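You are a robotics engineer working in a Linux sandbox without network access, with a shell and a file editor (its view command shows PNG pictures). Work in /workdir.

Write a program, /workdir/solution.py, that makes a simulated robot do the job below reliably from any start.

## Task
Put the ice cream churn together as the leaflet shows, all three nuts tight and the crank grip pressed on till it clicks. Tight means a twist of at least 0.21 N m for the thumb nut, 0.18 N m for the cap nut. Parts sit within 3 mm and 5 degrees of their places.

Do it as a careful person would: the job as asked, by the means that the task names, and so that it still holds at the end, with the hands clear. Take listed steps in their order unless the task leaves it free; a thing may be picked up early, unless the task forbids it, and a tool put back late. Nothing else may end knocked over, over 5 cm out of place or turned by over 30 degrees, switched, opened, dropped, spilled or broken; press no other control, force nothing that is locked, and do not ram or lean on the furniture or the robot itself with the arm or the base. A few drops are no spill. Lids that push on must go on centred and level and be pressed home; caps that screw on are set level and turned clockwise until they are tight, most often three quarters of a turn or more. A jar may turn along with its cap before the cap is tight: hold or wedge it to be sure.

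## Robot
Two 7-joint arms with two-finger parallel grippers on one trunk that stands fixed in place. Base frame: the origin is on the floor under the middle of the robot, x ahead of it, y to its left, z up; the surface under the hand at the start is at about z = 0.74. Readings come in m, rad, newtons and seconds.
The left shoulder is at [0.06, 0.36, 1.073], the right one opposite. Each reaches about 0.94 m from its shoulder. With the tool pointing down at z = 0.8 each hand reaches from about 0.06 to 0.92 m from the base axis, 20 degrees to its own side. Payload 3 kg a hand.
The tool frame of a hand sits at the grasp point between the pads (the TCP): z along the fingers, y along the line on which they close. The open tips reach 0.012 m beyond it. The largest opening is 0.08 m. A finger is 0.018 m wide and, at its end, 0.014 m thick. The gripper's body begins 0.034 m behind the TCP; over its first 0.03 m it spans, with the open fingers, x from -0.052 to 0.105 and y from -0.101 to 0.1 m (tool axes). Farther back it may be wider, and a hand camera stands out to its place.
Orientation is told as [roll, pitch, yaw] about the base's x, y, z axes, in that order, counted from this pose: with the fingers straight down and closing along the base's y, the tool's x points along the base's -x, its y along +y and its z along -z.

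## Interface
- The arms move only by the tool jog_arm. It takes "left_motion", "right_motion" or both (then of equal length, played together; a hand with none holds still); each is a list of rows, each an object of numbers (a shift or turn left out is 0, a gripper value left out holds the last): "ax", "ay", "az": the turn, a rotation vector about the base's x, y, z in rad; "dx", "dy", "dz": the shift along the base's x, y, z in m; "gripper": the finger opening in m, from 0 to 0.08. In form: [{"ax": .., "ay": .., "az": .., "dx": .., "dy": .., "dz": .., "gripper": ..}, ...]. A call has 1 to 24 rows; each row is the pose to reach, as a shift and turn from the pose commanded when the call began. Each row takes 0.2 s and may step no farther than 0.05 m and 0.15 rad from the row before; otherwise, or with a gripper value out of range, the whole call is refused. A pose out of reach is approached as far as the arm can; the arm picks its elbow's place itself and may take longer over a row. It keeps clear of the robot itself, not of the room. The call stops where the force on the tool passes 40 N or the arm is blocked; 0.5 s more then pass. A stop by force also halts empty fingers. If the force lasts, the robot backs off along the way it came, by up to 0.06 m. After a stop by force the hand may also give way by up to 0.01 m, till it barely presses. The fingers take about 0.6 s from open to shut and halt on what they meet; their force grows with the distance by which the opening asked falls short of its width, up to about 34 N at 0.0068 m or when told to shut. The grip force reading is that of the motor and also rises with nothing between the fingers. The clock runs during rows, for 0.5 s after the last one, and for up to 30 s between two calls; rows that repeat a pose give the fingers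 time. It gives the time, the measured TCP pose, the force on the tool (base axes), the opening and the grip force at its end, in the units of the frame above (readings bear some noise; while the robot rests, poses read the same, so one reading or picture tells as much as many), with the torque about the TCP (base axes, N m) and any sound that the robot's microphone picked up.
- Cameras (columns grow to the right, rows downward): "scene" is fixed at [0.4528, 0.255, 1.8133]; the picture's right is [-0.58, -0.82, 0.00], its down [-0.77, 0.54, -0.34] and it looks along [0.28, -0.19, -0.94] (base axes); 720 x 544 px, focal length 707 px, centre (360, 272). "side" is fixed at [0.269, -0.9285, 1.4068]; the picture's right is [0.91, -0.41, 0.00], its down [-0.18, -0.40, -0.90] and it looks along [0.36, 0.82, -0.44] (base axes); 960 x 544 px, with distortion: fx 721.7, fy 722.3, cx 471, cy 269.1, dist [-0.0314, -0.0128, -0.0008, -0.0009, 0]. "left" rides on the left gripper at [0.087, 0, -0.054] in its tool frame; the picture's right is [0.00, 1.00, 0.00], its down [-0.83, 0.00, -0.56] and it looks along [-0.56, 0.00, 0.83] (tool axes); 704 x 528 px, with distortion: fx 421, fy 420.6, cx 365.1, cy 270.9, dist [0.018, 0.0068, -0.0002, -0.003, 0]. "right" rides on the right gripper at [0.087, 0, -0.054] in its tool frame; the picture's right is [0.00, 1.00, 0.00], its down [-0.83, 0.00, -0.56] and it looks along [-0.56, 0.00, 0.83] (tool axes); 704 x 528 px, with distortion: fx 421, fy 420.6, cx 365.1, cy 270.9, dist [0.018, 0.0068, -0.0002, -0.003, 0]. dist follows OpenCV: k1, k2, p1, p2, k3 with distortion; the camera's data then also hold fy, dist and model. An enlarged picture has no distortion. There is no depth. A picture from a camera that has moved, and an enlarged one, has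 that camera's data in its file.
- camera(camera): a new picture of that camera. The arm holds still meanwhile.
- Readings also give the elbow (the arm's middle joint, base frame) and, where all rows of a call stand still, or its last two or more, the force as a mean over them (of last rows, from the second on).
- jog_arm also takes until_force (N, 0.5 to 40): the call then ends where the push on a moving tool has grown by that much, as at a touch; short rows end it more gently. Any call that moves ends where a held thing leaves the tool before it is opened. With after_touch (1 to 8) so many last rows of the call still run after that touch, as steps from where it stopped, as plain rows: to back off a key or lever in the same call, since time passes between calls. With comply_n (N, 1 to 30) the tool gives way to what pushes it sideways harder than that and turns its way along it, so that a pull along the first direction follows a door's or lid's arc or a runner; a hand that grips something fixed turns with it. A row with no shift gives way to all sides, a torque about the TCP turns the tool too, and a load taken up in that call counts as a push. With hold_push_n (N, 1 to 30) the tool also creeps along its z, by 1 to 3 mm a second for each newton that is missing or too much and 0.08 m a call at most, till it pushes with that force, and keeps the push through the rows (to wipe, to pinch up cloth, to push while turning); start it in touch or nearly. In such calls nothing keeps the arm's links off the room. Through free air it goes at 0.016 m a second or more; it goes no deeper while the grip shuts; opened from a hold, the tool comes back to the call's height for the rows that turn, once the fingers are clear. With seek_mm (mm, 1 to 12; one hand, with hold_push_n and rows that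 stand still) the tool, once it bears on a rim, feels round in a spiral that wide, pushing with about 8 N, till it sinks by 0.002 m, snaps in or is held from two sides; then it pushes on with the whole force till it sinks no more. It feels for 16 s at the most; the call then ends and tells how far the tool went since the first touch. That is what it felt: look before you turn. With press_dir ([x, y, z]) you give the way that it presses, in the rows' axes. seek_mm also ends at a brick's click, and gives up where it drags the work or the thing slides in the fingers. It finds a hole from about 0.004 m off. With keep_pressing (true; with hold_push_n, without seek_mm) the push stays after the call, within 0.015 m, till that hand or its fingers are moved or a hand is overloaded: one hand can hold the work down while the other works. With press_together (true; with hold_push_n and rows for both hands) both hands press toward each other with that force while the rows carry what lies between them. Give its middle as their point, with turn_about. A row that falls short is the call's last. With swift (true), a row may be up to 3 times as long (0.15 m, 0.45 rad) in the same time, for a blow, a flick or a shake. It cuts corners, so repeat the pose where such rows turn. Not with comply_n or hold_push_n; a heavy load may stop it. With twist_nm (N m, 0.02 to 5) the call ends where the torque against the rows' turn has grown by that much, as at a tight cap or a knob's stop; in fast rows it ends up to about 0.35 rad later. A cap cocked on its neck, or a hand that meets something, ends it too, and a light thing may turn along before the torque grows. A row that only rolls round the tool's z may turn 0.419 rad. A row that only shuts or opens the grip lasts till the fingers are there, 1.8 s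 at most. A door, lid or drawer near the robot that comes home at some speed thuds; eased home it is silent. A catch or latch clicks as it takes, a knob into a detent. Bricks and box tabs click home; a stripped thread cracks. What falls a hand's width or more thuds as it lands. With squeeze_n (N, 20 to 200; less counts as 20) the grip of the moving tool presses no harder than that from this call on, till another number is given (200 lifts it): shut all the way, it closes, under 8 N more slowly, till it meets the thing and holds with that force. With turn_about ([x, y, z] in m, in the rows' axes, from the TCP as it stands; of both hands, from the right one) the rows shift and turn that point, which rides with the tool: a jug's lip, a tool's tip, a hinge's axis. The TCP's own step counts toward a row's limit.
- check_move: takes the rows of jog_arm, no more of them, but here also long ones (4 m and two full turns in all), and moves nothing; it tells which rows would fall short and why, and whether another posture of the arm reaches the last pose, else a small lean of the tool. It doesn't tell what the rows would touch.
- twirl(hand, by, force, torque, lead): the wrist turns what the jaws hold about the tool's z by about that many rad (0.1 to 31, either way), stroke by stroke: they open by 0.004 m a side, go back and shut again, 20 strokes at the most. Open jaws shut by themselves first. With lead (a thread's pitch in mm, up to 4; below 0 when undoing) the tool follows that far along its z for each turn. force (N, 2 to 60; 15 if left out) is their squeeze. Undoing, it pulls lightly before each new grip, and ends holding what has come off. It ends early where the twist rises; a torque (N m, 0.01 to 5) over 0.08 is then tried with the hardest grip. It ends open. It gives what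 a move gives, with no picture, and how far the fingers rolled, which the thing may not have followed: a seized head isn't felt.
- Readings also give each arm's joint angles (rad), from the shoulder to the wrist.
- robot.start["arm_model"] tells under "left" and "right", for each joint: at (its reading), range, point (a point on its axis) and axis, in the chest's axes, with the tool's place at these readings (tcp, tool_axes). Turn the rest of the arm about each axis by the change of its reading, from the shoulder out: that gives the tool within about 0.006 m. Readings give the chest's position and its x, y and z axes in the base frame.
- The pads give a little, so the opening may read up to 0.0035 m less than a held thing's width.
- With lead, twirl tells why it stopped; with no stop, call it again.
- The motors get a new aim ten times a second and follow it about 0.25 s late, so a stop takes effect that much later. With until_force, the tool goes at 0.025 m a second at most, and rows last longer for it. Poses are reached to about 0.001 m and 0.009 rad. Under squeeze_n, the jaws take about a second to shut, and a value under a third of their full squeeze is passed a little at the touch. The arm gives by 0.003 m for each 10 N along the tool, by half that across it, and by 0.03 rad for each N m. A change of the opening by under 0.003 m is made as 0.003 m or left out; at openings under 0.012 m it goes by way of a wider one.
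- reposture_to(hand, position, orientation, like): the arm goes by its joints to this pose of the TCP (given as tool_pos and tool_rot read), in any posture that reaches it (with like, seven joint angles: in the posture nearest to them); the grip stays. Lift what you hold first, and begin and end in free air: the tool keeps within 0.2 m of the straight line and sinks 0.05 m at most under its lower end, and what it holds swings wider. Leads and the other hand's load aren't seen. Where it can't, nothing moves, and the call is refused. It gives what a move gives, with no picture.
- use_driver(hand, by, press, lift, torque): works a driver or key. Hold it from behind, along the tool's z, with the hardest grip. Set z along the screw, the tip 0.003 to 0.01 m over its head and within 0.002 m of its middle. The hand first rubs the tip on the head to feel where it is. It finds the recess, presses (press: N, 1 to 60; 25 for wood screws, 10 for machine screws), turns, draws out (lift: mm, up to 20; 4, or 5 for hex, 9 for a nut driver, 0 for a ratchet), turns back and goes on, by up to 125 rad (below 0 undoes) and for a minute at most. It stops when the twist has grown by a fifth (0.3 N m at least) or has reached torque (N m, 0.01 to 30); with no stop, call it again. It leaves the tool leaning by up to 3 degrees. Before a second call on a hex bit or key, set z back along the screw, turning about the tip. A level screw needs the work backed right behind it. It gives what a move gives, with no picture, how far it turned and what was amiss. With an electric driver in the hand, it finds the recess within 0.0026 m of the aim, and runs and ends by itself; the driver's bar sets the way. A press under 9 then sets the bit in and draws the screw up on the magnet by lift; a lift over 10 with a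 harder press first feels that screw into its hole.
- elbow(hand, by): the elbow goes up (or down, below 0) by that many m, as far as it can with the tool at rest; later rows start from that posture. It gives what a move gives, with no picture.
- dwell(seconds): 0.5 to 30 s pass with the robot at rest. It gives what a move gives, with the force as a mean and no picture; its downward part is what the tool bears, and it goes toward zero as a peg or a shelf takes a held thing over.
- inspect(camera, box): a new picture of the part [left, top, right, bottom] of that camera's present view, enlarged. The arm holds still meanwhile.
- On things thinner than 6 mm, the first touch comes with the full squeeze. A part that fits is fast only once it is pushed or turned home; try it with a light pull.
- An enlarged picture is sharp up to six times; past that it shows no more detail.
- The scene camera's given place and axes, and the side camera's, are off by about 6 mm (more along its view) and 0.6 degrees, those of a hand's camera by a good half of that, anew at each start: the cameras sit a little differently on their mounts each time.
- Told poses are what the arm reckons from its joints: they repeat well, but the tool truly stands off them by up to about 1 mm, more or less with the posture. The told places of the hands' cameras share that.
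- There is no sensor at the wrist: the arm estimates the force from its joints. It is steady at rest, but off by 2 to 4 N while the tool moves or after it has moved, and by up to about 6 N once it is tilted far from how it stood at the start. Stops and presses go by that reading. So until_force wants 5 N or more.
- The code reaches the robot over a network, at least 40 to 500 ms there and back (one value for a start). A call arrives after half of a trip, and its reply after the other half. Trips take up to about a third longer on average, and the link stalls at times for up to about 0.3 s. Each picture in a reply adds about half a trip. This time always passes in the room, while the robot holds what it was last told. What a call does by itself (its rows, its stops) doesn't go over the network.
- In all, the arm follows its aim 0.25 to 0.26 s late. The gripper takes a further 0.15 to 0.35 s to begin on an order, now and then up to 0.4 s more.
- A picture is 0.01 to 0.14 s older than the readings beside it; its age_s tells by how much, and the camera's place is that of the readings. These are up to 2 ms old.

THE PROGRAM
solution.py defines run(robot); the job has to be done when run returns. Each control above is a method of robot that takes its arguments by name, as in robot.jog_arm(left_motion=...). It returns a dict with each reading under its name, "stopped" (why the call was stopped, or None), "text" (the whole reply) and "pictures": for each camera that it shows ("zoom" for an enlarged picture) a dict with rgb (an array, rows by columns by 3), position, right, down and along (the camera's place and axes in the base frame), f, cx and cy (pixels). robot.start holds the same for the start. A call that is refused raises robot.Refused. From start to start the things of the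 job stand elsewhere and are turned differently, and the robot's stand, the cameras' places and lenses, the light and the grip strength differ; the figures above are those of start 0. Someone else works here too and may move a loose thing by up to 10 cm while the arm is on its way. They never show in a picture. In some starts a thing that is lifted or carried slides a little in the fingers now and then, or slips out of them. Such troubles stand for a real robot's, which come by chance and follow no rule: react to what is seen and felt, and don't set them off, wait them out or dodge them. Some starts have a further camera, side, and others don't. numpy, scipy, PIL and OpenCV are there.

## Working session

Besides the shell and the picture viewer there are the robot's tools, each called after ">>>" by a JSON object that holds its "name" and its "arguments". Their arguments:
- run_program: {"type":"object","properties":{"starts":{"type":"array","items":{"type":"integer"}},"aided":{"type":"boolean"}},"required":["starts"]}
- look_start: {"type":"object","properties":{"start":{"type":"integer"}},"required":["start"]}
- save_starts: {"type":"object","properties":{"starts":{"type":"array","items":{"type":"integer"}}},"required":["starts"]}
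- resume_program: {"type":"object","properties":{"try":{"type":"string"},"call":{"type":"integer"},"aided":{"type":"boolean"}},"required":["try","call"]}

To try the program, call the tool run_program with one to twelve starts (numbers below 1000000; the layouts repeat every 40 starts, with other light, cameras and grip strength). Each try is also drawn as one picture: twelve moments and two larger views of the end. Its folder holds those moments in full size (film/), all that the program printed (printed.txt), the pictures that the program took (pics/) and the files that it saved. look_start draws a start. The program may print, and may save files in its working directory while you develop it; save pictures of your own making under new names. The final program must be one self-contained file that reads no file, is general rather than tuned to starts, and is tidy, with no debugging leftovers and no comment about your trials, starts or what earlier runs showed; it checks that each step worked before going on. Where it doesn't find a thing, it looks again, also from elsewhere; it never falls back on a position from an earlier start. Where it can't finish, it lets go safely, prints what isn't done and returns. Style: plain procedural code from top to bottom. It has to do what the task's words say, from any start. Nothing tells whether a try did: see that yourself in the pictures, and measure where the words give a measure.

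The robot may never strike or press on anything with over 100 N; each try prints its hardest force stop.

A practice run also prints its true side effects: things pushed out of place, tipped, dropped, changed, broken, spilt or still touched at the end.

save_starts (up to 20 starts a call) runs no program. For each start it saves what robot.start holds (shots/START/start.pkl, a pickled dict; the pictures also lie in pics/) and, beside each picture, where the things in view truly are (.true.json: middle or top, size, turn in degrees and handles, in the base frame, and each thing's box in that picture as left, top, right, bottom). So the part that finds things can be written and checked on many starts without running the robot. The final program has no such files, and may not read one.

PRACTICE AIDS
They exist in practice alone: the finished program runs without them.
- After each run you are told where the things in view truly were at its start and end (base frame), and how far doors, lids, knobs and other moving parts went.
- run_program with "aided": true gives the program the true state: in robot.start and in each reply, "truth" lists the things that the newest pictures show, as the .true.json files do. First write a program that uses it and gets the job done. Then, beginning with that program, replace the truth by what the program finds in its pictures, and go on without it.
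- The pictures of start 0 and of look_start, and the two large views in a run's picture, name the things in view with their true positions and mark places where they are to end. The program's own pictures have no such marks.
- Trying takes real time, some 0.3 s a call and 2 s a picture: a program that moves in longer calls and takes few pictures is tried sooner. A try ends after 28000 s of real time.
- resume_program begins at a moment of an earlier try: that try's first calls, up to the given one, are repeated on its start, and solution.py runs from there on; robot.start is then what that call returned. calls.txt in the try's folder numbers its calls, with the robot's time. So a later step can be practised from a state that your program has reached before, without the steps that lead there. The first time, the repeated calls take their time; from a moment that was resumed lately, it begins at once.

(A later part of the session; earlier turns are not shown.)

```bash
cd /workdir; cat src/40_motion.py src/50_look.py
```

```text
# ---------------------------------------------------------------- moving the arms

SHOULDERS = {"left": np.array([0.06, 0.36, 1.073]), "right": np.array([0.06, -0.36, 1.073])}
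SIGN = {"left": 1, "right": -1}
OTHER = {"left": "right", "right": "left"}
REACH, UTMOST_REACH = 0.706, 0.716
ROW_KEYS = ("dx", "dy", "dz", "ax", "ay", "az")

state = {}
things = {}


def send(control, **arguments):
    reply = getattr(state["robot"], control)(**arguments)
    if "left_tool_pos" in reply:
        state["readings"] = reply
    state["heard"] += "".join(line for line in reply["text"].splitlines() if line.startswith("heard"))
    return reply


def reading(hand, name):
    return state["readings"][hand + "_" + name]


def tool(hand):
    return frame(reading(hand, "tool_pos"), Rotation.from_euler("xyz", reading(hand, "tool_rot")).as_rotvec()) @ DOWN


def hand_pose(x, y, z, yaw=0.0, pitch=0.0):
    """A tool pose with the fingers down; a pitch below 0 swings them away from the camera's side."""
    return upright(x, y, z, yaw) @ frame(turn=(0, pitch, 0)) @ DOWN


def backed(pose, distance):
    return pose @ frame((0, 0, -distance))


def heading(hand, pose):
    way = pose[:3, 3] - SHOULDERS[hand]
    return np.arctan2(way[1], way[0])


def stretch(hand, pose):
    """How far the arm has to stretch from its shoulder to its wrist for this pose of the tool."""
    way = pose[:3, 3] - 0.207 * pose[:3, 2] - SHOULDERS[hand]
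    along = way @ pose[:3, 2]
    return np.hypot(along, norm(way - along * pose[:3, 2]) - 0.088)


def within_reach(hand, pose, limit=REACH + 0.004):
    """The pose, drawn toward the shoulder as far as it takes to reach it."""
    back = -0.002 * np.array([np.cos(heading(hand, pose)), np.sin(heading(hand, pose))])
    while stretch(hand, pose) > limit:
        pose = shifted(pose, *back)
    return pose


def yaw_and_lean(pose):
    axis = np.cross((0, 0, -1.0), pose[:3, 2])
    lean = axis * np.arctan2(norm(axis), -pose[2, 2]) / max(norm(axis), 1e-9)
    return yaw_of(frame(turn=-lean) @ pose @ DOWN), lean


def wrist_turn(hand, pose):
    """The tool's yaw, counted from the middle of the wrist's range, which spans 2.86 rad either way."""
    return wrap(yaw_and_lean(pose)[0] - heading(hand, pose) + SIGN[hand] * 0.785)


def between(hand, start, end, step=0.045):
    """Poses from start to end, turning the way round that stays within the wrist's range."""
    yaws = [wrist_turn(hand, pose) + heading(hand, pose) - SIGN[hand] * 0.785 for pose in (start, end)]
    first, last = (np.r_[pose[:3, 3], yaw_and_lean(pose)[1], yaw] for pose, yaw in zip((start, end), yaws))
    change = last - first
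    count = int(max(norm(change[:3]) / step, norm(change[3:6]) / 0.14 + abs(change[6]) / 0.14)) + 1
    steps = (first + change * (index + 1) / count for index in range(count))
    return [frame(values[:3], values[3:6]) @ upright(0, 0, 0, values[6]) @ DOWN for values in steps]


def row(start, end):
    return dict(zip(ROW_KEYS, map(float, np.r_[end[:3, 3] - start[:3, 3], turn_of(end @ inv(start))])))


def jog(hand, rows, **options):
    reply = send("jog_arm", **{hand + "_motion": rows}, **options)
    if hand in state["held"] and ("left the tool" in (reply["stopped"] or "") or reading(hand, "opening") < 0.0015):
        name = state["held"].pop(hand)[0]
        del things[name]
        raise RuntimeError("the %s slipped out of the fingers" % name)
    return reply


def follow(hand, poses, opening=None, **options):
    """Moves the tool through the poses; gives the last reply, which tells of a stop."""
    poses = [tool(hand)] + [within_reach(hand, pose, UTMOST_REACH) for pose in poses]
    for first in range(0, len(poses) - 1, 20):
        rows = [row(poses[first], pose) for pose in poses[first + 1:first + 21]]
        if opening is not None:
            rows = [dict(values, gripper=opening) for values in rows]
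        reply = jog(hand, rows, **options)
        if reply["stopped"]:
            break
    return reply


def move(hand, target, step=0.045, **options):
    return follow(hand, between(hand, tool(hand), target, step), **options)


def settle(hand, target):
    """Takes out what a move has left of error."""
    for _ in range(3):
        error = inv(tool(hand)) @ target
        if norm(error[:3, 3]) < 0.0006 and norm(turn_of(error)) < 0.004:
            break
        move(hand, target)


def grip(hand, opening):
    jog(hand, [dict(gripper=float(min(opening, 0.08)))])
    return reading(hand, "opening")


# ---------------------------------------------------------------- keeping clear

def obstacles(*left_out):
    """Points on all known things, and on a slope behind them that stands for the leaflet."""
    clouds = [apply(pose, SHAPES[name]["cloud"]) for name, pose in things.items() if name not in left_out]
    y, height = np.meshgrid(np.arange(-0.4, 0.5, 0.02), np.arange(0, 0.28, 0.02))
    clouds.append(np.c_[state["back"] + 0.7 * height.ravel(), y.ravel(), TABLE + height.ravel()])
    return np.vstack(clouds)


def clearance(pose, boxes, cloud):
    """The least distance (up to 0.04 m) from boxes that ride with the pose to the points."""
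    points = apply(inv(pose), cloud)
    points = points[((points > boxes[:, 0].min(0) - 0.04) & (points < boxes[:, 1].max(0) + 0.04)).all(1)]
    outside = np.maximum(boxes[:, None, 0] - points, points - boxes[:, None, 1]).clip(0)
    return np.sqrt((outside ** 2).sum(2).min(initial=0.04 ** 2))


def headroom(pose, boxes):
    """How high the boxes stay above the table."""
    return pose[2, 3] + (boxes * pose[2, :3]).min(1).sum(1).min() - TABLE


def load_boxes(hand):
    """The hand's boxes, with one more for what it holds and for how far that could slide down."""
    boxes = hand_boxes(max(reading(hand, "opening"), 0.0))
    if hand in state["held"]:
        name, in_hand = state["held"][hand]
        points = apply(in_hand, SHAPES[name]["cloud"])
        slide = np.clip(0.012 - points[:, 2].min(), 0, 0.04) - 0.01
        points = np.vstack([points, points - slide * tool(hand)[2, :3]])
        boxes = np.vstack([boxes, [[points.min(0), points.max(0)]]])
    return boxes


def route(hand, target, opening):
    """The lowest way up, across and down to the target that passes everything with room to spare."""
    start = tool(hand)
    boxes = np.vstack([load_boxes(hand), hand_boxes(opening or 0.0)])
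    cloud = obstacles(*[name for name, _ in state["held"].values()])
    lowest = max(start[2, 3], target[2, 3], TABLE + 0.06)
    for height in np.arange(lowest, max(lowest, 1.1) + 0.01, 0.02):
        up, over = (within_reach(hand, shifted(pose, dz=height - pose[2, 3])) for pose in (start, target))
        room = min([0.025] + [clearance(pose, boxes, cloud) - 0.002 for pose in (start, target) if pose[2, 3] > height - 0.01])
        if all(clearance(pose, boxes, cloud) >= max(room, 0.012) and headroom(pose, boxes) > 0.005
               for pose in [up] + between(hand, up, over, 0.015)):
            break
    poses = []
    for first, last in ((start, up), (up, over), (over, target)):
        if norm(first - last) > 0.003 or last is target:
            poses += between(hand, first, last, 0.03 if hand in state["held"] else 0.045) + [last]
    return poses


def travel(hand, target, opening=None):
    """Goes through free air to the target, which has open room above it."""
    reply = follow(hand, route(hand, target, opening), opening)
    error = inv(tool(hand)) @ target
    if norm(error[:3, 3]) > 0.012 or norm(turn_of(error)) > 0.12:
        raise RuntimeError("the %s arm did not get where it was sent (%s)" % (hand, reply["stopped"] or "out of reach"))


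def unlock_elbow(hand):
    """Bends an elbow back that has been stretched through its dead point."""
    angles = list(reading(hand, "joint angles"))
    if angles[3] < 0.47:
        target = within_reach(hand, shifted(tool(hand), dz=0.06), REACH - 0.02)
        send("reposture_to", hand=hand, position=target[:3, 3].tolist(), orientation=list(reading(hand, "tool_rot")),
             like=angles[:3] + [1.1] + angles[4:])


def park(hand):
    target = hand_pose(0.47, SIGN[hand] * 0.42, 1.03)
    if norm(tool(hand) - target) > 0.05:
        travel(hand, target)


# ---------------------------------------------------------------- looking

VIEWPOINTS = [("left", 0.58, 0.16, 1.12, 0), ("right", 0.60, -0.14, 1.06, 0), ("left", 0.58, 0.38, 1.10, 0),
              ("left", 0.72, 0.36, 1.06, -1.2), ("right", 0.72, -0.12, 1.06, 1.0), ("left", 0.54, 0.10, 1.02, 0),
              ("right", 0.74, -0.16, 1.04, 0), ("left", 0.74, 0.42, 1.06, 0)]


def look(hand, points=None):
    """A picture from a hand's camera: all of its view, or enlarged on the given points."""
    lens = state["robot"].start["pictures"][hand]
    size = np.array(lens["rgb"].shape[1::-1])
    middle, half = size / 2, size / 2
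    if points is not None:
        seen = apply(inv(tool(hand) @ state["mount"][hand]), points)
        place = pixels(dict(f=lens["f"], centre=np.array([lens["cx"], lens["cy"]])), seen).clip(0, size)
        margin = 0.014 * lens["f"] / max(seen[:, 2].mean(), 0.05)
        half = size * np.clip(max((np.ptp(place, axis=0) / 2 + margin) / size), 0.1, 0.5)
        middle = np.clip((place.min(0) + place.max(0)) / 2, half, size - half)
    shot = send("inspect", camera=hand, box=[int(edge) for edge in np.r_[middle - half, middle + half]])["pictures"]["zoom"]
    axes = Rotation.from_matrix(np.array([shot["right"], shot["down"], shot["along"]]).T)
    pose = frame(shot["position"], axes.as_rotvec()) @ inv(MOUNT)
    picture = dict(prepare(shot, pose @ state["mount"][hand]), tool=pose)
    for boxes, place in ((hand_boxes(reading(hand, "opening"))[:4], pose),
                         (hand_boxes(reading(OTHER[hand], "opening")), tool(OTHER[hand]))):
        picture["blockers"].append(([solid([corners]) for corners in box_corners(boxes)], place))
    if hand in state["held"]:
        name, in_hand = state["held"][hand]
        things[name] = pose @ in_hand
    return picture


def look_at(hand, name):
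    return look(hand, apply(things[name], SHAPES[name]["cloud"]))


def calibrate(hand):
    """Finds, once, how the camera really sits on the hand, from the edges of the open pads."""
    for _, x, y, z, yaw in [viewpoint for viewpoint in VIEWPOINTS if viewpoint[0] == hand]:
        if state["mount"][hand] is MOUNT:
            travel(hand, hand_pose(x, y, z, yaw), 0.08)
            picture = dict(look(hand, apply(tool(hand), np.vstack(OPEN_PADS["lines"]))), camera=MOUNT, blockers=[])
            shifts = MOUNT @ offsets((0.016, 0.016, 0.032, 0, 0, 0), (0.001, 0.001, 0.002, 1, 1, 1)) @ inv(MOUNT)
            pose = shifts[search(OPEN_PADS, np.eye(4), picture, shifts, 0.001).argmax()]
            pose, score = refine(OPEN_PADS, pose, picture, [0.004] * 3 + [0.006] * 3, pose @ MOUNT, 0.001)
            note("calibrate", hand, score)  #D
            if score > 0.5:
                state["mount"][hand] = inv(pose) @ MOUNT
    if state["mount"][hand] is MOUNT:
        raise RuntimeError("the %s camera does not show the pads" % hand)


def recognise(names, picture):
    """Enters those of the named parts that the picture shows on the table."""
    for name in names:
        fits = [find(name, picture, roll) for roll in likely_rolls(name)]
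        pose, score = best_fit(fits)
        note("find", name, score, pose, all=" ".join("%.2f" % fit[1] for fit in fits))  #D
        if score > (0.52 if not state["setbacks"] else 0.37 if name == "dasher" else 0.44):
            things[name] = pose
            if name == "tub":
                things[name] = upright(*pose[:3, 3], wrap(yaw_of(pose) + np.pi / 2, np.pi) - np.pi / 2)
            if name == "dasher" and not toppled(pose) and score > 0.6 - 0.6 * ("stand" not in things):
                things["stand"] = upright(*pose[:2, 3], TABLE)


def survey(names, viewpoints=VIEWPOINTS):
    """Looks over the table, from one place after another, until the named parts are found; tells whether they are."""
    for hand, x, y, z, yaw in viewpoints:
        missing = [name for name in names if name not in things]
        if missing and hand not in state["held"]:
            park(OTHER[hand])
            calibrate(hand)
            travel(hand, hand_pose(x, y, z, yaw), 0.08)
            picture = look(hand)
            recognise(missing, picture)
            for name in missing if state["setbacks"] else ():
                for _ in range(3):
                    if name not in things or name == "tub" or examine(name):
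                        break
                    recognise([name] * (name not in things), picture)
                else:
                    things.pop(name, None)
    return all(name in things for name in names)


def examine(name):
    """Looks from close above, past what stands in the way, at what has been taken for a part; tells whether it is that."""
    points, cloud = apply(things[name], SHAPES[name]["cloud"]), obstacles()
    hand = "left" if points[:, 1].mean() > 0 else "right"
    lens, views = state["robot"].start["pictures"][hand], []
    for yaw in (0, 1.0, -1.0):
        target = within_reach(hand, hand_pose(*points.mean(0)[:2], max(points[:, 2].max() + 0.12, 0.9), yaw))
        while clearance(target, hand_boxes(0.08), cloud) < 0.025:
            target = within_reach(hand, shifted(target, dz=0.02))
        view = seen_past(dict(lens, camera=target @ MOUNT, centre=np.array([lens["cx"], lens["cy"]]), blockers=[]), name)
        views.append((target, edges(outline(name, things[name]), things[name], view)[2] - 0.1 * abs(yaw)))
    park(OTHER[hand])
    calibrate(hand)
    travel(hand, best_fit(views)[0], 0.08)
    return look_closely(hand, name)


def mouth_missed(pose):
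    """Whether the fingers have failed at that end of the lying canister which this pose takes for its mouth."""
    return toppled(pose) and any(norm(apply(pose, (0, 0, 0.09)) - failed[:3, 3]) < 0.06 for failed in state["failed poses"])


def look_closely(hand, name):
    """Measures a part at rest and what stands round it; forgets the part if it is not there, and tells so."""
    picture, guesses, middle = look(hand), [things[name]], middle_of(name, things[name])
    if state["setbacks"] and name != "tub" and not ("tub" in things and norm(middle[:2] - things["tub"][:2, 3]) < 0.08):
        fits = [find(name, picture, roll, middle) for roll in likely_rolls(name)]
        guesses += [pose for pose, score in fits if score > 0.3]
        guesses += [turned_about(middle_of(name, pose), np.pi) @ pose for pose in guesses if abs(pose[2, 2]) < 0.5]
    enlarged = look(hand, np.vstack([apply(guess, SHAPES[name]["cloud"]) for guess in guesses]))
    fits = [locate(name, guess, enlarged, 0.012, 0.15) for guess in guesses]
    pose, score = best_fit([(pose, score - 0.15 * (name == "canister" and mouth_missed(pose))) for pose, score in fits])
    note("close", name, score, pose, off=pose[:3, 3] - things[name][:3, 3], all=" ".join("%.2f" % fit[1] for fit in fits))  #D
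    if score < (0.25 if name == "tub" else 0.44):
        del things[name]
        state["empty spots"].append(middle[:2])
        recognise([name], picture)
        return False
    update(name, pose)
    for other in [other for other in things if other in LOOKS and other not in ["tub", name] + state["seated"]]:
        if edges(SHAPES[other], things[other], seen_past(picture, other))[2] > 0.5:
            pose, score = locate(other, things[other], picture, 0.008)
            if score < 0.4 and name != "tub":
                pose, score = find(other, picture, 0)
                score -= 0.15
            note("  near", other, score, pose)  #D
            if score > 0.5:
                update(other, pose)
    return True


def update(name, pose):
    """Gives a part its measured pose, and moves along what is joined to it."""
    joined = [name]
    if name == "tub" or name in state["seated"]:
        joined = ["tub"] + state["seated"]
    elif name == "dasher" and norm((things["stand"] - things[name])[:3, 3]) < 0.01:
        joined.append("stand")
    change = pose @ inv(things[name])
    for part in joined:
        things[part] = change @ things[part]


def measure_churn():
    """Measures from above where the churn stands now, and searches the table for it if it is gone."""
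    park("right")
    for _ in range(3):
        before = things["tub"]
        travel("left", within_reach("left", hand_pose(*before[:2, 3], 1.0, yaw_of(before) + np.pi / 2)), 0.08)
        if look_closely("left", "tub"):
            return
        survey(["tub"])
        pose, things["tub"] = things.get("tub", before), before
        update("tub", pose)
    raise RuntimeError("the churn is nowhere to be seen")


def churn_in_place(hand):
    """Whether the churn still stands where it was measured."""
    name = "bridge" if "bridge" in state["seated"] else "tub"
    pose, score = locate(name, things[name], look(hand), 0.005, 0.02)
    note("track", name, score, pose, off=pose[:3, 3] - things[name][:3, 3])  #D
    return score > 0.25


# How far, in shift and tilt, a part that has dropped into the churn may be off its seat.
ASTRAY = {"canister": (0.028, 0.028, 0.008, 0.15, 0.15), "dasher": (0.012, 0.012, 0.004, 0.4, 0.4),
          "lid": (0.016, 0.016, 0.024, 0.4, 0.4)}


def search_churn(name, seat):
    """Looks whether a part that is missing is on its seat or close to it."""
    measure_churn()
    guess, (_, _, period, turn_step) = things["tub"] @ seat, LOOKS[name]
    spans = ASTRAY.get(name, (0.004, 0.004, 0.008, 0.1, 0.1))
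    points = apply(guess, SHAPES[name]["cloud"])
    picture = seen_past(look("left", np.vstack([points + spans[:3], points - spans[:3]])), name)
    fits = [fit(SHAPES[name], guess @ upright(0, 0, 0, turn), picture, (*spans, 0), 0.003,
                spread=(0.002, 0.002, 0.002, 0.03, 0.03, 0.1)) for turn in np.radians(np.arange(0, max(period, 1), turn_step))]
    pose, score = best_fit(fits)
    note("churn", name, score, pose)  #D
    if score > 0.68:
        things[name] = pose


def measure_shaft(hand, lean):
    """Measures how the dasher, which stands loosely in its socket, leans and is turned."""
    picture = seen_past(look(hand, apply(things["dasher"], SHAFT["cloud"])), "dasher")
    pose, score = fit(SHAFT, things["dasher"], picture, (0, 0, 0, lean, lean, 0.2), 0.0007)
    note("shaft", "dasher", score, pose, off=apply(pose, (0, 0, .14)) - apply(things["dasher"], (0, 0, .14)))  #D
    if score > 0.5:
        things["dasher"] = pose
    return score > 0.5


def measure_held(hand):
    """Measures how the part sits in the fingers, where it may have slid down or swung."""
    name, in_hand = state["held"][hand]
    body = apply(tool(hand) @ in_hand, SHAPES[name]["cloud"])
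    picture = seen_past(look(hand, np.vstack([body, body - (0, 0, 0.015)])), name)
    edges_shown = FULL_CANISTER if name == "canister" else SHAPES[name]
    pads = upright(*picture["tool"][:3, 3], yaw_of(picture["tool"] @ upright(0, 0, 0, np.pi / 2)) - np.pi / 2)
    spread = (0.0005, 0.0005, 0.002, 0.02, 0.02, 0.05 if name == "dasher" else 0.005)
    fits = [fit(edges_shown, things[name], picture, (0, 0, 0.002, 0, 0.04, 0), basis=pads, spread=spread)]
    for drop in np.arange(0, body[:, 2].max() - pads[2, 3] + 0.012, 0.008):
        pose, score = fit(edges_shown, shifted(things[name], dz=-drop), picture, (0, 0, 0.004, 0, 0.3, 0), basis=pads, spread=spread)
        fits.append((pose, score - 0.08))
    pose, score = best_fit(fits)
    if name == "bridge":
        by_holes, holes_score = fit(BRIDGE_HOLES, pose, picture, (0.006, 0, 0, 0, 0, 0), 0.0005, spread=(0.002, 0.0002, 0, 0, 0, 0))
        pose = by_holes if holes_score > 0.35 else pose
    change = inv(picture["tool"]) @ pose @ inv(in_hand)  #D
    note("held", name, score, pose, off=change[:3, 3], turn=turn_of(change))  #D
    if score > 0.3:
        state["held"][hand] = name, inv(picture["tool"]) @ pose
        things[name] = pose
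    return score > 0.3
```

```bash
cd /workdir; cat src/60_plan.py src/70_handle.py
```

```text
# ---------------------------------------------------------------- choosing grasps

# Where the pads take a part, in mm: the x of an upright axis, their distance from it, their height, the step
# in degrees by which the hand may turn round that axis, and the part's width there. Last comes how far the
# hand may lean if it is to put the part on the churn; below 0, the hold serves only to move it on the table.
NUT_HOLDS = [(0, 0, 16, 60, 26, 0), (0, 0, 16, 15, 28, -1)]
HOLDS = {
    "tub": [(0, radius, 88, 15, 11, -1) for radius in (-80.5, 80.5)],
    "canister": [(0, radius, 80, 15, 5, 0.3) for radius in (-43.65, 43.65)],
    "dasher": [(0, 0, 122.5, 15, 14, 0.45)],
    "lid": [(0, 0, 30, 15, 31, 0.3)],
    "bridge": [(x, 0, 14, 180, 32, 0.45) for x in range(-60, 61, 10)],
    "first nut": NUT_HOLDS,
    "second nut": NUT_HOLDS,
    "crank": [(0, 0, 14, 360, 27, 0), (54.7, 0, 27, 15, 8, -1)],
    "cap nut": [(0, 0, 18, 60, 26, 0), (0, 0, 18, 15, 28, -1)],
    "grip": [(0, 0, 30, 15, 25, 0)],
}
# Where they take a toppled part: the x and z of the spot, the width there and the axis along which they close.
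NUT_SIDE_HOLDS = [(0, 8, 28, "x"), (0, 7.5, 15, "z")]
SIDE_HOLDS = {
    "canister": [(x, 88, 5, "x") for x in (-43.65, 43.65)],
    "dasher": [(0, 118, 14, "x"), (0, 98, 14, "x"), (0, 7, 10, "x"), (-22, 50.5, 61, "z"), (22, 50.5, 61, "z")],
    "first nut": NUT_SIDE_HOLDS,
    "second nut": NUT_SIDE_HOLDS,
    "crank": [(54.7, 25, 8, "x"), (25, 5.75, 11.5, "z")],
    "cap nut": [(0, 9, 28, "x"), (0, 10.5, 21, "z")],
    "grip": [(0, 28, 25, "x"), (0, 23, 46, "z")],
}
HOVER = 0.055
TABLE_EDGE = 0.56
FORK_HEADING = 0.35
ORDER = ["canister", "dasher", "lid", "bridge", "first nut", "second nut", "crank", "cap nut", "grip"]


def opening_for(width):
    return min(width + 0.016, 0.08)


def upright_grasps(name, final):
    """The ways to hold a standing part: a cost, the tool's pose in the part's frame and the width."""
    found = []
    for x, radius, z, step, width, most_lean in HOLDS[name]:
        for pitch, yaw in itertools.product(np.arange(-6, 7) * 0.15, np.radians(np.arange(0, 360, step))):
            if not final or abs(pitch) < most_lean + 0.01:
                height = max(z, 2 + 12 * np.cos(pitch) + 9 * np.sin(abs(pitch)))
                pose = upright(x / 1000, 0, 0, yaw) @ hand_pose(0, radius / 1000, height / 1000, 0, pitch)
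                if clearance(pose, hand_boxes(0)[4:], SHAPES[name]["cloud"]) > 0.003:
                    found.append((2 * abs(pitch) + 0.02 * abs(x) + 0.5 * (most_lean < 0), pose, width / 1000))
    return found


def side_grasps(name):
    """The ways to hold a toppled part."""
    found = []
    on_pads = [(0, 2), (0, 6), (0, 9), (-6, 8), (6, 8)]
    for (x, z, width, axis), roll, yaw, (across, along) in itertools.product(
            SIDE_HOLDS[name], np.arange(-39, 40) * 0.08, (-np.pi / 2, np.pi / 2), on_pads):
        spot = frame((x / 1000, 0, z / 1000), (0, np.pi / 2 * (axis == "z"), 0))
        pose = spot @ frame(turn=(roll, 0, 0)) @ hand_pose(0, 0, 0, yaw) @ frame((-across / 1000, 0, -along / 1000))
        if clearance(pose, hand_boxes(opening_for(width / 1000)), SHAPES[name]["cloud"]) > 0.003:
            found.append((0.05 * (along + abs(across)) + 0.5 * (axis == "z"), pose, width / 1000))
    return found


def grasps(name, final):
    """The grasps for a part as it rests now; if final, those that serve to put it on the churn."""
    if not toppled(things[name]):
        return upright_grasps(name, final)
    return [choice for choice in side_grasps(name) if not final or name == "dasher" and choice[1][2, 3] > 0.11]


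def twins(name):
    """The part's pose, and those that a nut upside down cannot be told from."""
    return [things[name] @ upright(0, 0, 0, turn) for turn in np.arange(6 if things[name][2, 2] < -0.9 else 1) * np.pi / 3]


def clears_table(pose):
    boxes = hand_boxes(0.03)
    return headroom(pose, boxes[:4]) > 0.0015 and headroom(pose, boxes[4:]) > 0.005


def effort(hand, pose, boxes, cloud, limit=REACH):
    """What it costs to come down to this pose: in room, reach, lean and turn of the wrist. Infinite if it can't be done."""
    lean = np.arccos(np.clip(-pose[2, 2], -1, 1))
    if lean > 1.15 or not clears_table(pose):
        return np.inf
    reach = max(stretch(hand, place) for place in (pose, shifted(pose, dz=HOVER), backed(pose, HOVER)))
    turn = abs(wrist_turn(hand, pose))
    if reach > limit or turn > 2.55:
        return np.inf
    ways_off = [shifted(pose, dz=0.03)] + [backed(pose, distance) for distance in (0.03, HOVER) if lean > 0.1]
    room = min(clearance(place, boxes, cloud) for place in [pose] + ways_off)
    if room < 0.005:
        return np.inf
    failures = sum(norm(pose - failed) < 0.3 for failed in state["failed poses"])
    return 100 * max(0.02 - room, 0) + 30 * max(reach - 0.68, 0) + 3 * max(lean - 0.9, 0) + 0.1 * turn + 1.5 * failures


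def ways_to_take(hand, name, pose, choices, cloud):
    """Those grasps that suit the part at this pose, the easiest first."""
    ways = [(cost + effort(hand, pose @ grasp, hand_boxes(opening_for(width)), cloud), grasp, width)
            for cost, grasp, width in choices]
    return sorted((way for way in ways if way[0] < np.inf), key=lambda way: way[0])


def best_place(hand, name, grasp, width, places, final):
    """Of the places for a part, the easiest with this grasp, and its cost."""
    boxes = hand_boxes(opening_for(width))[4 if final else 0:]
    cloud, limit = (obstacles(name, "dasher"), UTMOST_REACH) if final else (obstacles(name), REACH)
    costs = [effort(hand, place @ grasp, boxes, cloud, limit) + 0.05 * norm(turn_of(inv(place) @ things[name]))
             for place in places]
    return min(costs), places[int(np.argmin(costs))]


def plan(hand, name, places, final):
    """The best way to take a part from where it rests to one of the places: cost, tool pose, grasp, width and place."""
    plans, choices, cloud = [], grasps(name, final), obstacles(name)
    if len(places) == 1:
        choices = [choice for choice in choices if clears_table(places[0] @ choice[1])]
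    for pose in twins(name):
        for cost, grasp, width in ways_to_take(hand, name, pose, choices, cloud):
            more, place = best_place(hand, name, grasp, width, places, final)
            if name == "tub":
                pull = (place - pose)[:2, 3]
                more += 2 - 2 * (place[:2, :3] @ grasp[:3, 3]) @ pull / norm(grasp[:2, 3]) / norm(pull)
            here = norm(turn_of(inv(tool(hand)) @ pose @ grasp)) < 0.12
            if more < np.inf:
                plans.append((cost + more - 0.5 * here, pose @ grasp, grasp, width, place))
                if len(plans) % 40 == 0:
                    break
    return min(plans, key=lambda entry: entry[0], default=None)


def plan_move(name, drawback, roll=None):
    """The cost, hand and free place on the table for moving a part, and for turning it to this roll if one is given."""
    cloud, start = obstacles(name), things[name]
    rest = resting(name, nearest_roll(name, start) if roll is None else roll)
    ground, rim = cKDTree(cloud[:, :2]), footprint(name, rest, 40)
    choices = [choice for choice in grasps(name, False) if clears_table(rest @ choice[1])]
    ways = []
    for hand in SIGN:
        found = [way for pose in twins(name) for way in ways_to_take(hand, name, pose, choices, cloud)]
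        ways += [(hand, way) for way in sorted(found, key=lambda way: way[0])[:6]]
    turns = np.radians(np.arange(0, 360, 15 if name == "bridge" else 40))
    nearest = TABLE_EDGE + 0.04 * toppled(start)
    spots = [upright(x, y, 0, yaw_of(start) + turn) for x, y, turn
             in itertools.product(np.arange(0.58, 0.77, 0.02), np.arange(-0.32, 0.55, 0.02), turns)]
    best = (np.inf, None, None)
    for cost, spot in sorted(((5 * norm(spot[:2, 3] - start[:2, 3]), spot) for spot in spots), key=lambda entry: entry[0]):
        if not ways or cost + min(way[0] for _, way in ways) > best[0] - 0.4:
            break
        points = apply(spot, rim)[:, :2]
        if points[:, 0].min() < nearest or ground.query(points, distance_upper_bound=0.016)[0].min() < 0.015:
            continue
        more, hand = min((plain + effort(hand, spot @ rest @ grasp, hand_boxes(opening_for(width)), cloud), hand)
                         for hand, (plain, grasp, width) in ways)
        if cost + more < best[0]:
            best = min(best, (cost + more + drawback(spot @ rest), hand, spot @ rest), key=lambda entry: entry[0])
    note("plan move", name, *best)  #D
    return best


def rolling_way(spot):
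    """The poses of the left hand, astride the lying canister, that roll it to the spot and turn it there; none if it can't."""
    start, cloud = things["canister"], obstacles("canister")
    middle, end, turn = middle_of("canister", start), middle_of("canister", spot), wrap(yaw_of(spot) - yaw_of(start))
    motions = [frame((end - middle) * share) for share in np.linspace(0, 1, int(norm(end - middle) / 0.015) + 2)]
    motions += [turned_about(end, angle) @ motions[-1] for angle in np.linspace(0, turn, int(abs(turn) / 0.1) + 2)]
    room, body = cKDTree(cloud), apply(start, SHAPES["canister"]["cloud"][::3])
    gaps = [min(room.query(points, distance_upper_bound=0.01)[0].min(), points[:, 0].min() - TABLE_EDGE + 0.04, 0.008)
            for points in (apply(motion, body) for motion in motions)]
    for side in (-np.pi / 2, np.pi / 2) if min(gaps) > gaps[0] - 0.002 else ():
        way = [motion @ hand_pose(*middle[:2], TABLE + 0.08, yaw_of(start) + side) for motion in motions]
        if all(effort("left", pose, hand_boxes(0.08), cloud) < np.inf for pose in way):
            return way
    return []


def plan_roll(drawback):
    """The cost, hand and place for rolling and turning the lying canister, which is too wide for the jaws."""
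    start, options = things["canister"], []
    for distance, turn in itertools.product(np.arange(-7, 8) * 0.02, np.arange(-10, 11) * 0.3):
        spot = shifted(turned_about(middle_of("canister", start), turn) @ start, *distance * start[:3, 0])
        options.append((10 * abs(distance) + 0.3 * abs(turn) + drawback(spot), "left", spot))
    options = sorted((option for option in options if option[0] < np.inf), key=lambda option: option[0])
    return next((option for option in options if norm(option[2] - start) > 0.01 and rolling_way(option[2])), (np.inf, None, None))


def plan_handover(name, seats):
    """How to move or turn a part so that the left hand can take it to the churn; failing that, how to make room round it."""
    cloud, roll = obstacles(name), roll_of(things[name])
    if not toppled(things[name]):
        wanted = [choice for choice in grasps(name, True) if choice[1][2, 2] < -0.999]
    elif name == "dasher":
        wanted = [choice for choice in grasps(name, True) if best_place("left", name, *choice[1:], seats, True)[0] < np.inf]
    else:
        goal = np.pi / 2 if abs(roll) > 2.4 else 0.0
        rolls = [goal + short * (1 if goal else np.sign(roll)) for short in (0, 0.1, 0.2, 0.3) if short < 0.25 or name != "grip"]
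        for next_roll in rolls:
            _, hand, spot = plan_move(name, lambda spot: 0, next_roll)
            if hand:
                return hand, name, spot
        wanted = [choice for choice in side_grasps(name) if clears_table(resting(name, rolls[-1]) @ choice[1])]

    def drawback(spot):
        return min((way[0] for way in ways_to_take("left", name, spot, wanted, cloud)), default=np.inf)

    _, hand, spot = plan_roll(drawback) if name == "canister" and toppled(things[name]) else plan_move(name, drawback)
    if hand:
        return hand, name, spot
    body = cKDTree(apply(things[name], SHAPES[name]["cloud"]))
    loose = [other for other in ORDER if other in things and other != name and other not in state["seated"]]
    gaps = {other: body.query(things[other][:3, 3])[0] for other in loose}
    for other in sorted((other for other in loose if gaps[other] < 0.13), key=gaps.get):
        _, hand, spot = plan_move(other, lambda spot: 0 if body.query(spot[:3, 3])[0] > 0.15 and spot[1, 3] < -0.1 else np.inf)
        if hand:
            return hand, other, spot
    raise RuntimeError("neither hand can get at the " + name)


def fork_pose(tub, distance):
    """The right hand, level and with its camera down, at this distance from the churn's axis."""
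    return upright(*tub[:2, 3], TABLE + 0.15, FORK_HEADING) @ hand_pose(-distance, 0, 0, 0, -np.pi / 2 - 0.03)


def stretch_for(tub):
    """How far an arm has to stretch at most for the work on a tub that stands here."""
    studs = [stretch("left", hand_pose(*apply(tub, (x, 0, 0.17)))) for x in (-STUD_X, STUD_X)]
    return max(*studs, stretch("right", fork_pose(tub, 0.06)))


def plan_tub(home):
    """A place for the tub, close to its home, where its studs are in reach and the other parts have room."""
    room, tub, needs = cKDTree(obstacles("tub", *state["seated"])), things["tub"], []
    for name in [name for name in ORDER if name in things and name not in state["seated"]]:
        cloud = obstacles("tub", *ORDER[:ORDER.index(name) + 1])
        ways = [(hand, way) for hand in SIGN for way in ways_to_take(hand, name, things[name], grasps(name, False), cloud)]
        if ways and norm(things[name][:2, 3] - tub[:2, 3]) < 0.3:
            needs.append((name, sorted(ways, key=lambda way: way[1][0])))
    best_cost, best = np.inf, tub
    shifts = itertools.product(np.arange(-14, 11) * 0.01, np.arange(-10, 13) * 0.01)
    for shift in sorted(shifts, key=norm):
        cost, place = 25 * norm(shift) + 0.8 * any(shift), shifted(tub, *shift)
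        if cost >= best_cost:
            break
        cost += 3 * (any(shift) and norm(place[:2, 3] - home[:2, 3]) > 0.043)
        cloud = apply(place, SHAPES["tub"]["cloud"])
        if stretch_for(place) > 0.703 - 0.006 * any(shift) or place[0, 3] < 0.68:
            continue
        if any(shift) and min(room.query(cloud - share * np.r_[shift, 0], distance_upper_bound=0.02)[0].min()
                              for share in (0, 0.4)) < 0.015:
            continue
        for name, ways in needs:
            least = np.inf
            for hand, (plain, grasp, width) in ways:
                if plain >= least:
                    break
                gap = clearance(things[name] @ grasp, hand_boxes(opening_for(width)), cloud)
                if gap > 0.01:
                    least = min(least, plain + 100 * max(0.022 - gap, 0))
            cost += min(max(least - ways[0][1][0] - 1, 0), 10)
        if cost < best_cost:
            best_cost, best = cost, place
    note("plan tub", "tub", best_cost, best, shift=best[:3, 3] - tub[:3, 3])  #D
    return best


# ---------------------------------------------------------------- taking and putting down

def lower(hand, target, step=0.004, force=9):
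    """Feels its way down toward the target; gives how far above it the tool came to rest."""
    while True:
        height = tool(hand)[2, 3]
        stopped = move(hand, target, step, until_force=force)["stopped"]
        if not stopped or tool(hand)[2, 3] > height - 0.001:
            return tool(hand)[2, 3] - target[2, 3]


def rise(hand, height=HOVER):
    move(hand, within_reach(hand, shifted(tool(hand), dz=height)), 0.012)


def pick(hand, name, places, final):
    """Looks closely at a part and closes the fingers on it; tells whether it is there and a grasp suits one of the places."""
    seen = False
    for _ in range(6):
        choice = plan(hand, name, places, final) if name in things else None
        if choice is None:
            return False
        _, target, grasp, width, _ = choice
        away = inv(tool(hand)) @ backed(target, HOVER)
        if seen and norm(away[:3, 3]) < 0.008 and norm(turn_of(away)) < 0.2:
            break
        park(OTHER[hand])
        calibrate(hand)
        state["aim"] = target
        travel(hand, backed(target, HOVER), opening_for(width))
        seen = look_closely(hand, name)
    else:
        raise RuntimeError("the %s could not be made out from close by" % name)
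    move(hand, backed(target, HOVER))
    state["width"] = 0.0
    if lower(hand, target) < 0.003:
        settle(hand, target)
        state["width"] = grip(hand, 0)
    note("pick", name, state["width"], things[name], hand=hand, cost=choice[0], lean=norm(yaw_and_lean(target)[1]), x=grasp[0, 3])  #D
    if not max(width - 0.005, 0.002) < state["width"] < width + 0.004:
        grip(hand, opening_for(width))
        move(hand, backed(target, HOVER), 0.012)
        raise RuntimeError("the fingers did not get hold of the " + name)
    state.update(aim=None, spot=target @ inv(grasp))
    state["held"][hand] = name, inv(grasp)
    return True


def release(hand):
    name, in_hand = state["held"].pop(hand)
    things[name] = tool(hand) @ in_hand
    grip(hand, opening_for(state["width"]))


def carry(hand, pose):
    """Takes what the hand holds through free air to this pose."""
    travel(hand, pose @ inv(state["held"][hand][1]))


def put_down(hand, place):
    """Sets the held part on the table, where it drops onto its nearest side if it is let go at a tilt."""
    name, in_hand = state["held"][hand]
    carry(hand, shifted(place, dz=0.02 + 0.03 * (name in ("canister", "dasher"))))
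    measure_held(hand)
    target = place @ inv(state["held"][hand][1])
    if not clears_table(shifted(target, dz=0.003)):
        target = place @ inv(in_hand)
    move(hand, shifted(target, dz=0.01), 0.012, until_force=9)
    lower(hand, shifted(target, dz=-0.005), 0.0015, 6)
    release(hand)
    rest = upright(0, 0, 0, yaw_of(things[name])) @ resting(name, nearest_roll(name, place))
    things[name] = shifted(rest, *(middle_of(name, things[name]) - middle_of(name, rest))[:2])
    move(hand, backed(tool(hand), HOVER), 0.012)


def roll_canister(spot):
    """Presses the open jaws lightly on the top of the lying canister and leads it to the spot."""
    way = rolling_way(spot)
    park("right")
    travel("left", shifted(way[0], dz=HOVER), 0.08)
    lower("left", shifted(way[0], dz=-0.01), 0.002, 8)
    for pose in way[1:] + way[-1:]:
        move("left", shifted(pose, dz=tool("left")[2, 3] - pose[2, 3]), 0.004, hold_push_n=8)
    rise("left")
    things["canister"] = spot
    examine("canister")


def place_tub():
    """Draws the tub a little way over the table where the arms need that."""
    home = things["tub"]
    for _ in range(4):
        measure_churn()
        place = plan_tub(home)
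        if norm(place - things["tub"]) < 0.008:
            return
        if not pick("left", "tub", [place], False):
            raise RuntimeError("the left hand cannot get at the tub")
        lower("left", place @ inv(state["held"]["left"][1]), 0.003, 25)
        pose = tool("left") @ state["held"].pop("left")[1]
        update("tub", upright(*pose[:2, 3], TABLE, yaw_of(pose)))
        grip("left", opening_for(state["width"]))
        rise("left", 0.08)
    raise RuntimeError("the tub could not be brought within reach")


def on_seat(name, seat):
    best_seen = frame((0, 0, 0.1 * (name == "canister")))
    off = inv(things["tub"] @ seat @ best_seen) @ things[name] @ best_seen
    return norm(off[:2, 3]) < 0.004 and abs(off[2, 3]) < (0.005 if name in ORDER[:2] else 0.009) and off[2, 2] > 0.97


def fetch(name, seats):
    """Gets a part into the left hand, by way of other places on the table if need be; not if it is on its seat already."""
    if "left" in state["held"]:
        return True
    if not survey([name], VIEWPOINTS[:2]):
        search_churn(name, seats[0])
    elif name != "canister" or state["setbacks"]:
        measure_churn()
    if name in things and on_seat(name, seats[0]):
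        return False
    if stretch_for(things["tub"]) > 0.709 or things["tub"][0, 3] < 0.66:
        place_tub()
    places = [things["tub"] @ seat for seat in seats]
    for _ in range(10):
        if not survey([name]):
            raise RuntimeError("the %s is nowhere to be seen" % name)
        if pick("left", name, places, True):
            rise("left")
            return True
        if name in things:
            hand, part, spot = plan_handover(name, places)
            if part == "canister" and toppled(spot):
                roll_canister(spot)
            elif pick(hand, part, [spot], False):
                rise(hand)
                put_down(hand, spot)
    raise RuntimeError("the %s could not be brought within reach" % name)


def hold_over(name, seats, height):
    """Holds a part this high over the easiest of its seats, which are given in the tub's frame; gives that place."""
    places = [things["tub"] @ seat for seat in seats]
    place = best_place("left", name, inv(state["held"]["left"][1]), state["width"], places, True)[1]
    carry("left", shifted(place, dz=height))
    if not measure_held("left"):
        raise RuntimeError("the %s does not sit in the fingers as it was taken" % name)
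    if not churn_in_place("left"):
        raise RuntimeError("the churn is not where it stood")
    return place


def around(radius, count):
    return [upright(radius * np.cos(angle), radius * np.sin(angle), 0) for angle in np.arange(count) * 2 * np.pi / count]


PROBES = [np.eye(4)] + around(0.0012, 6) + around(0.0024, 10)


def slide_on(goal, entry, probes=PROBES):
    """Lowers the held part to the goal, above which the fit begins at the height entry.

    Where it comes to bear too high, it is lifted and tried again a little off.
    """
    name, in_hand = state["held"]["left"]
    target = goal @ inv(in_hand)
    move("left", shifted(target, dz=max(tool("left")[2, 3] - target[2, 3], entry + 0.004)))
    short = entry + 0.004 + lower("left", shifted(target, dz=entry + 0.004), 0.002)
    for probe in probes:
        target = goal @ probe @ inv(in_hand)
        settle("left", shifted(target, dz=short))
        short = lower("left", shifted(target, dz=-0.006), 0.0012, 7) - 0.006
        note("slide", name, tool("left") @ in_hand, short=short, force=np.array(reading("left", "wrist_force")) / 1000)  #D
        if short < min(0.003, entry / 2):
            return
        rise("left", 0.004)
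        short += 0.004
        if short > entry + 0.016:
            break
    rise("left", 0.02)
    raise RuntimeError("the %s does not go to its place" % name)


def press(force):
    """Presses down with this force; gives the height that the tool comes to."""
    jog("left", [{"dz": 0.0}] * 12, hold_push_n=force)
    note("press", force, tool("left")[:3, 3], np.array(reading("left", "wrist_force")) / 1000)  #D
    return tool("left")[2, 3]


def touch_top(name, height, opening):
    """Brings the fingertips, this far apart, down on the top of a part; gives the tool's height if it were home."""
    over = hand_pose(*things[name][:2, 3], things[name][2, 3] + height + 0.012, yaw_and_lean(tool("left"))[0])
    rise("left", max(over[2, 3] + 0.015 - tool("left")[2, 3], 0.001))
    move("left", shifted(over, dz=tool("left")[2, 3] - over[2, 3]))
    grip("left", opening)
    move("left", shifted(over, dz=0.015), 0.012)
    settle("left", shifted(over, dz=0.015))
    lower("left", shifted(over, dz=-0.005), 0.0015)
    return over[2, 3]
```

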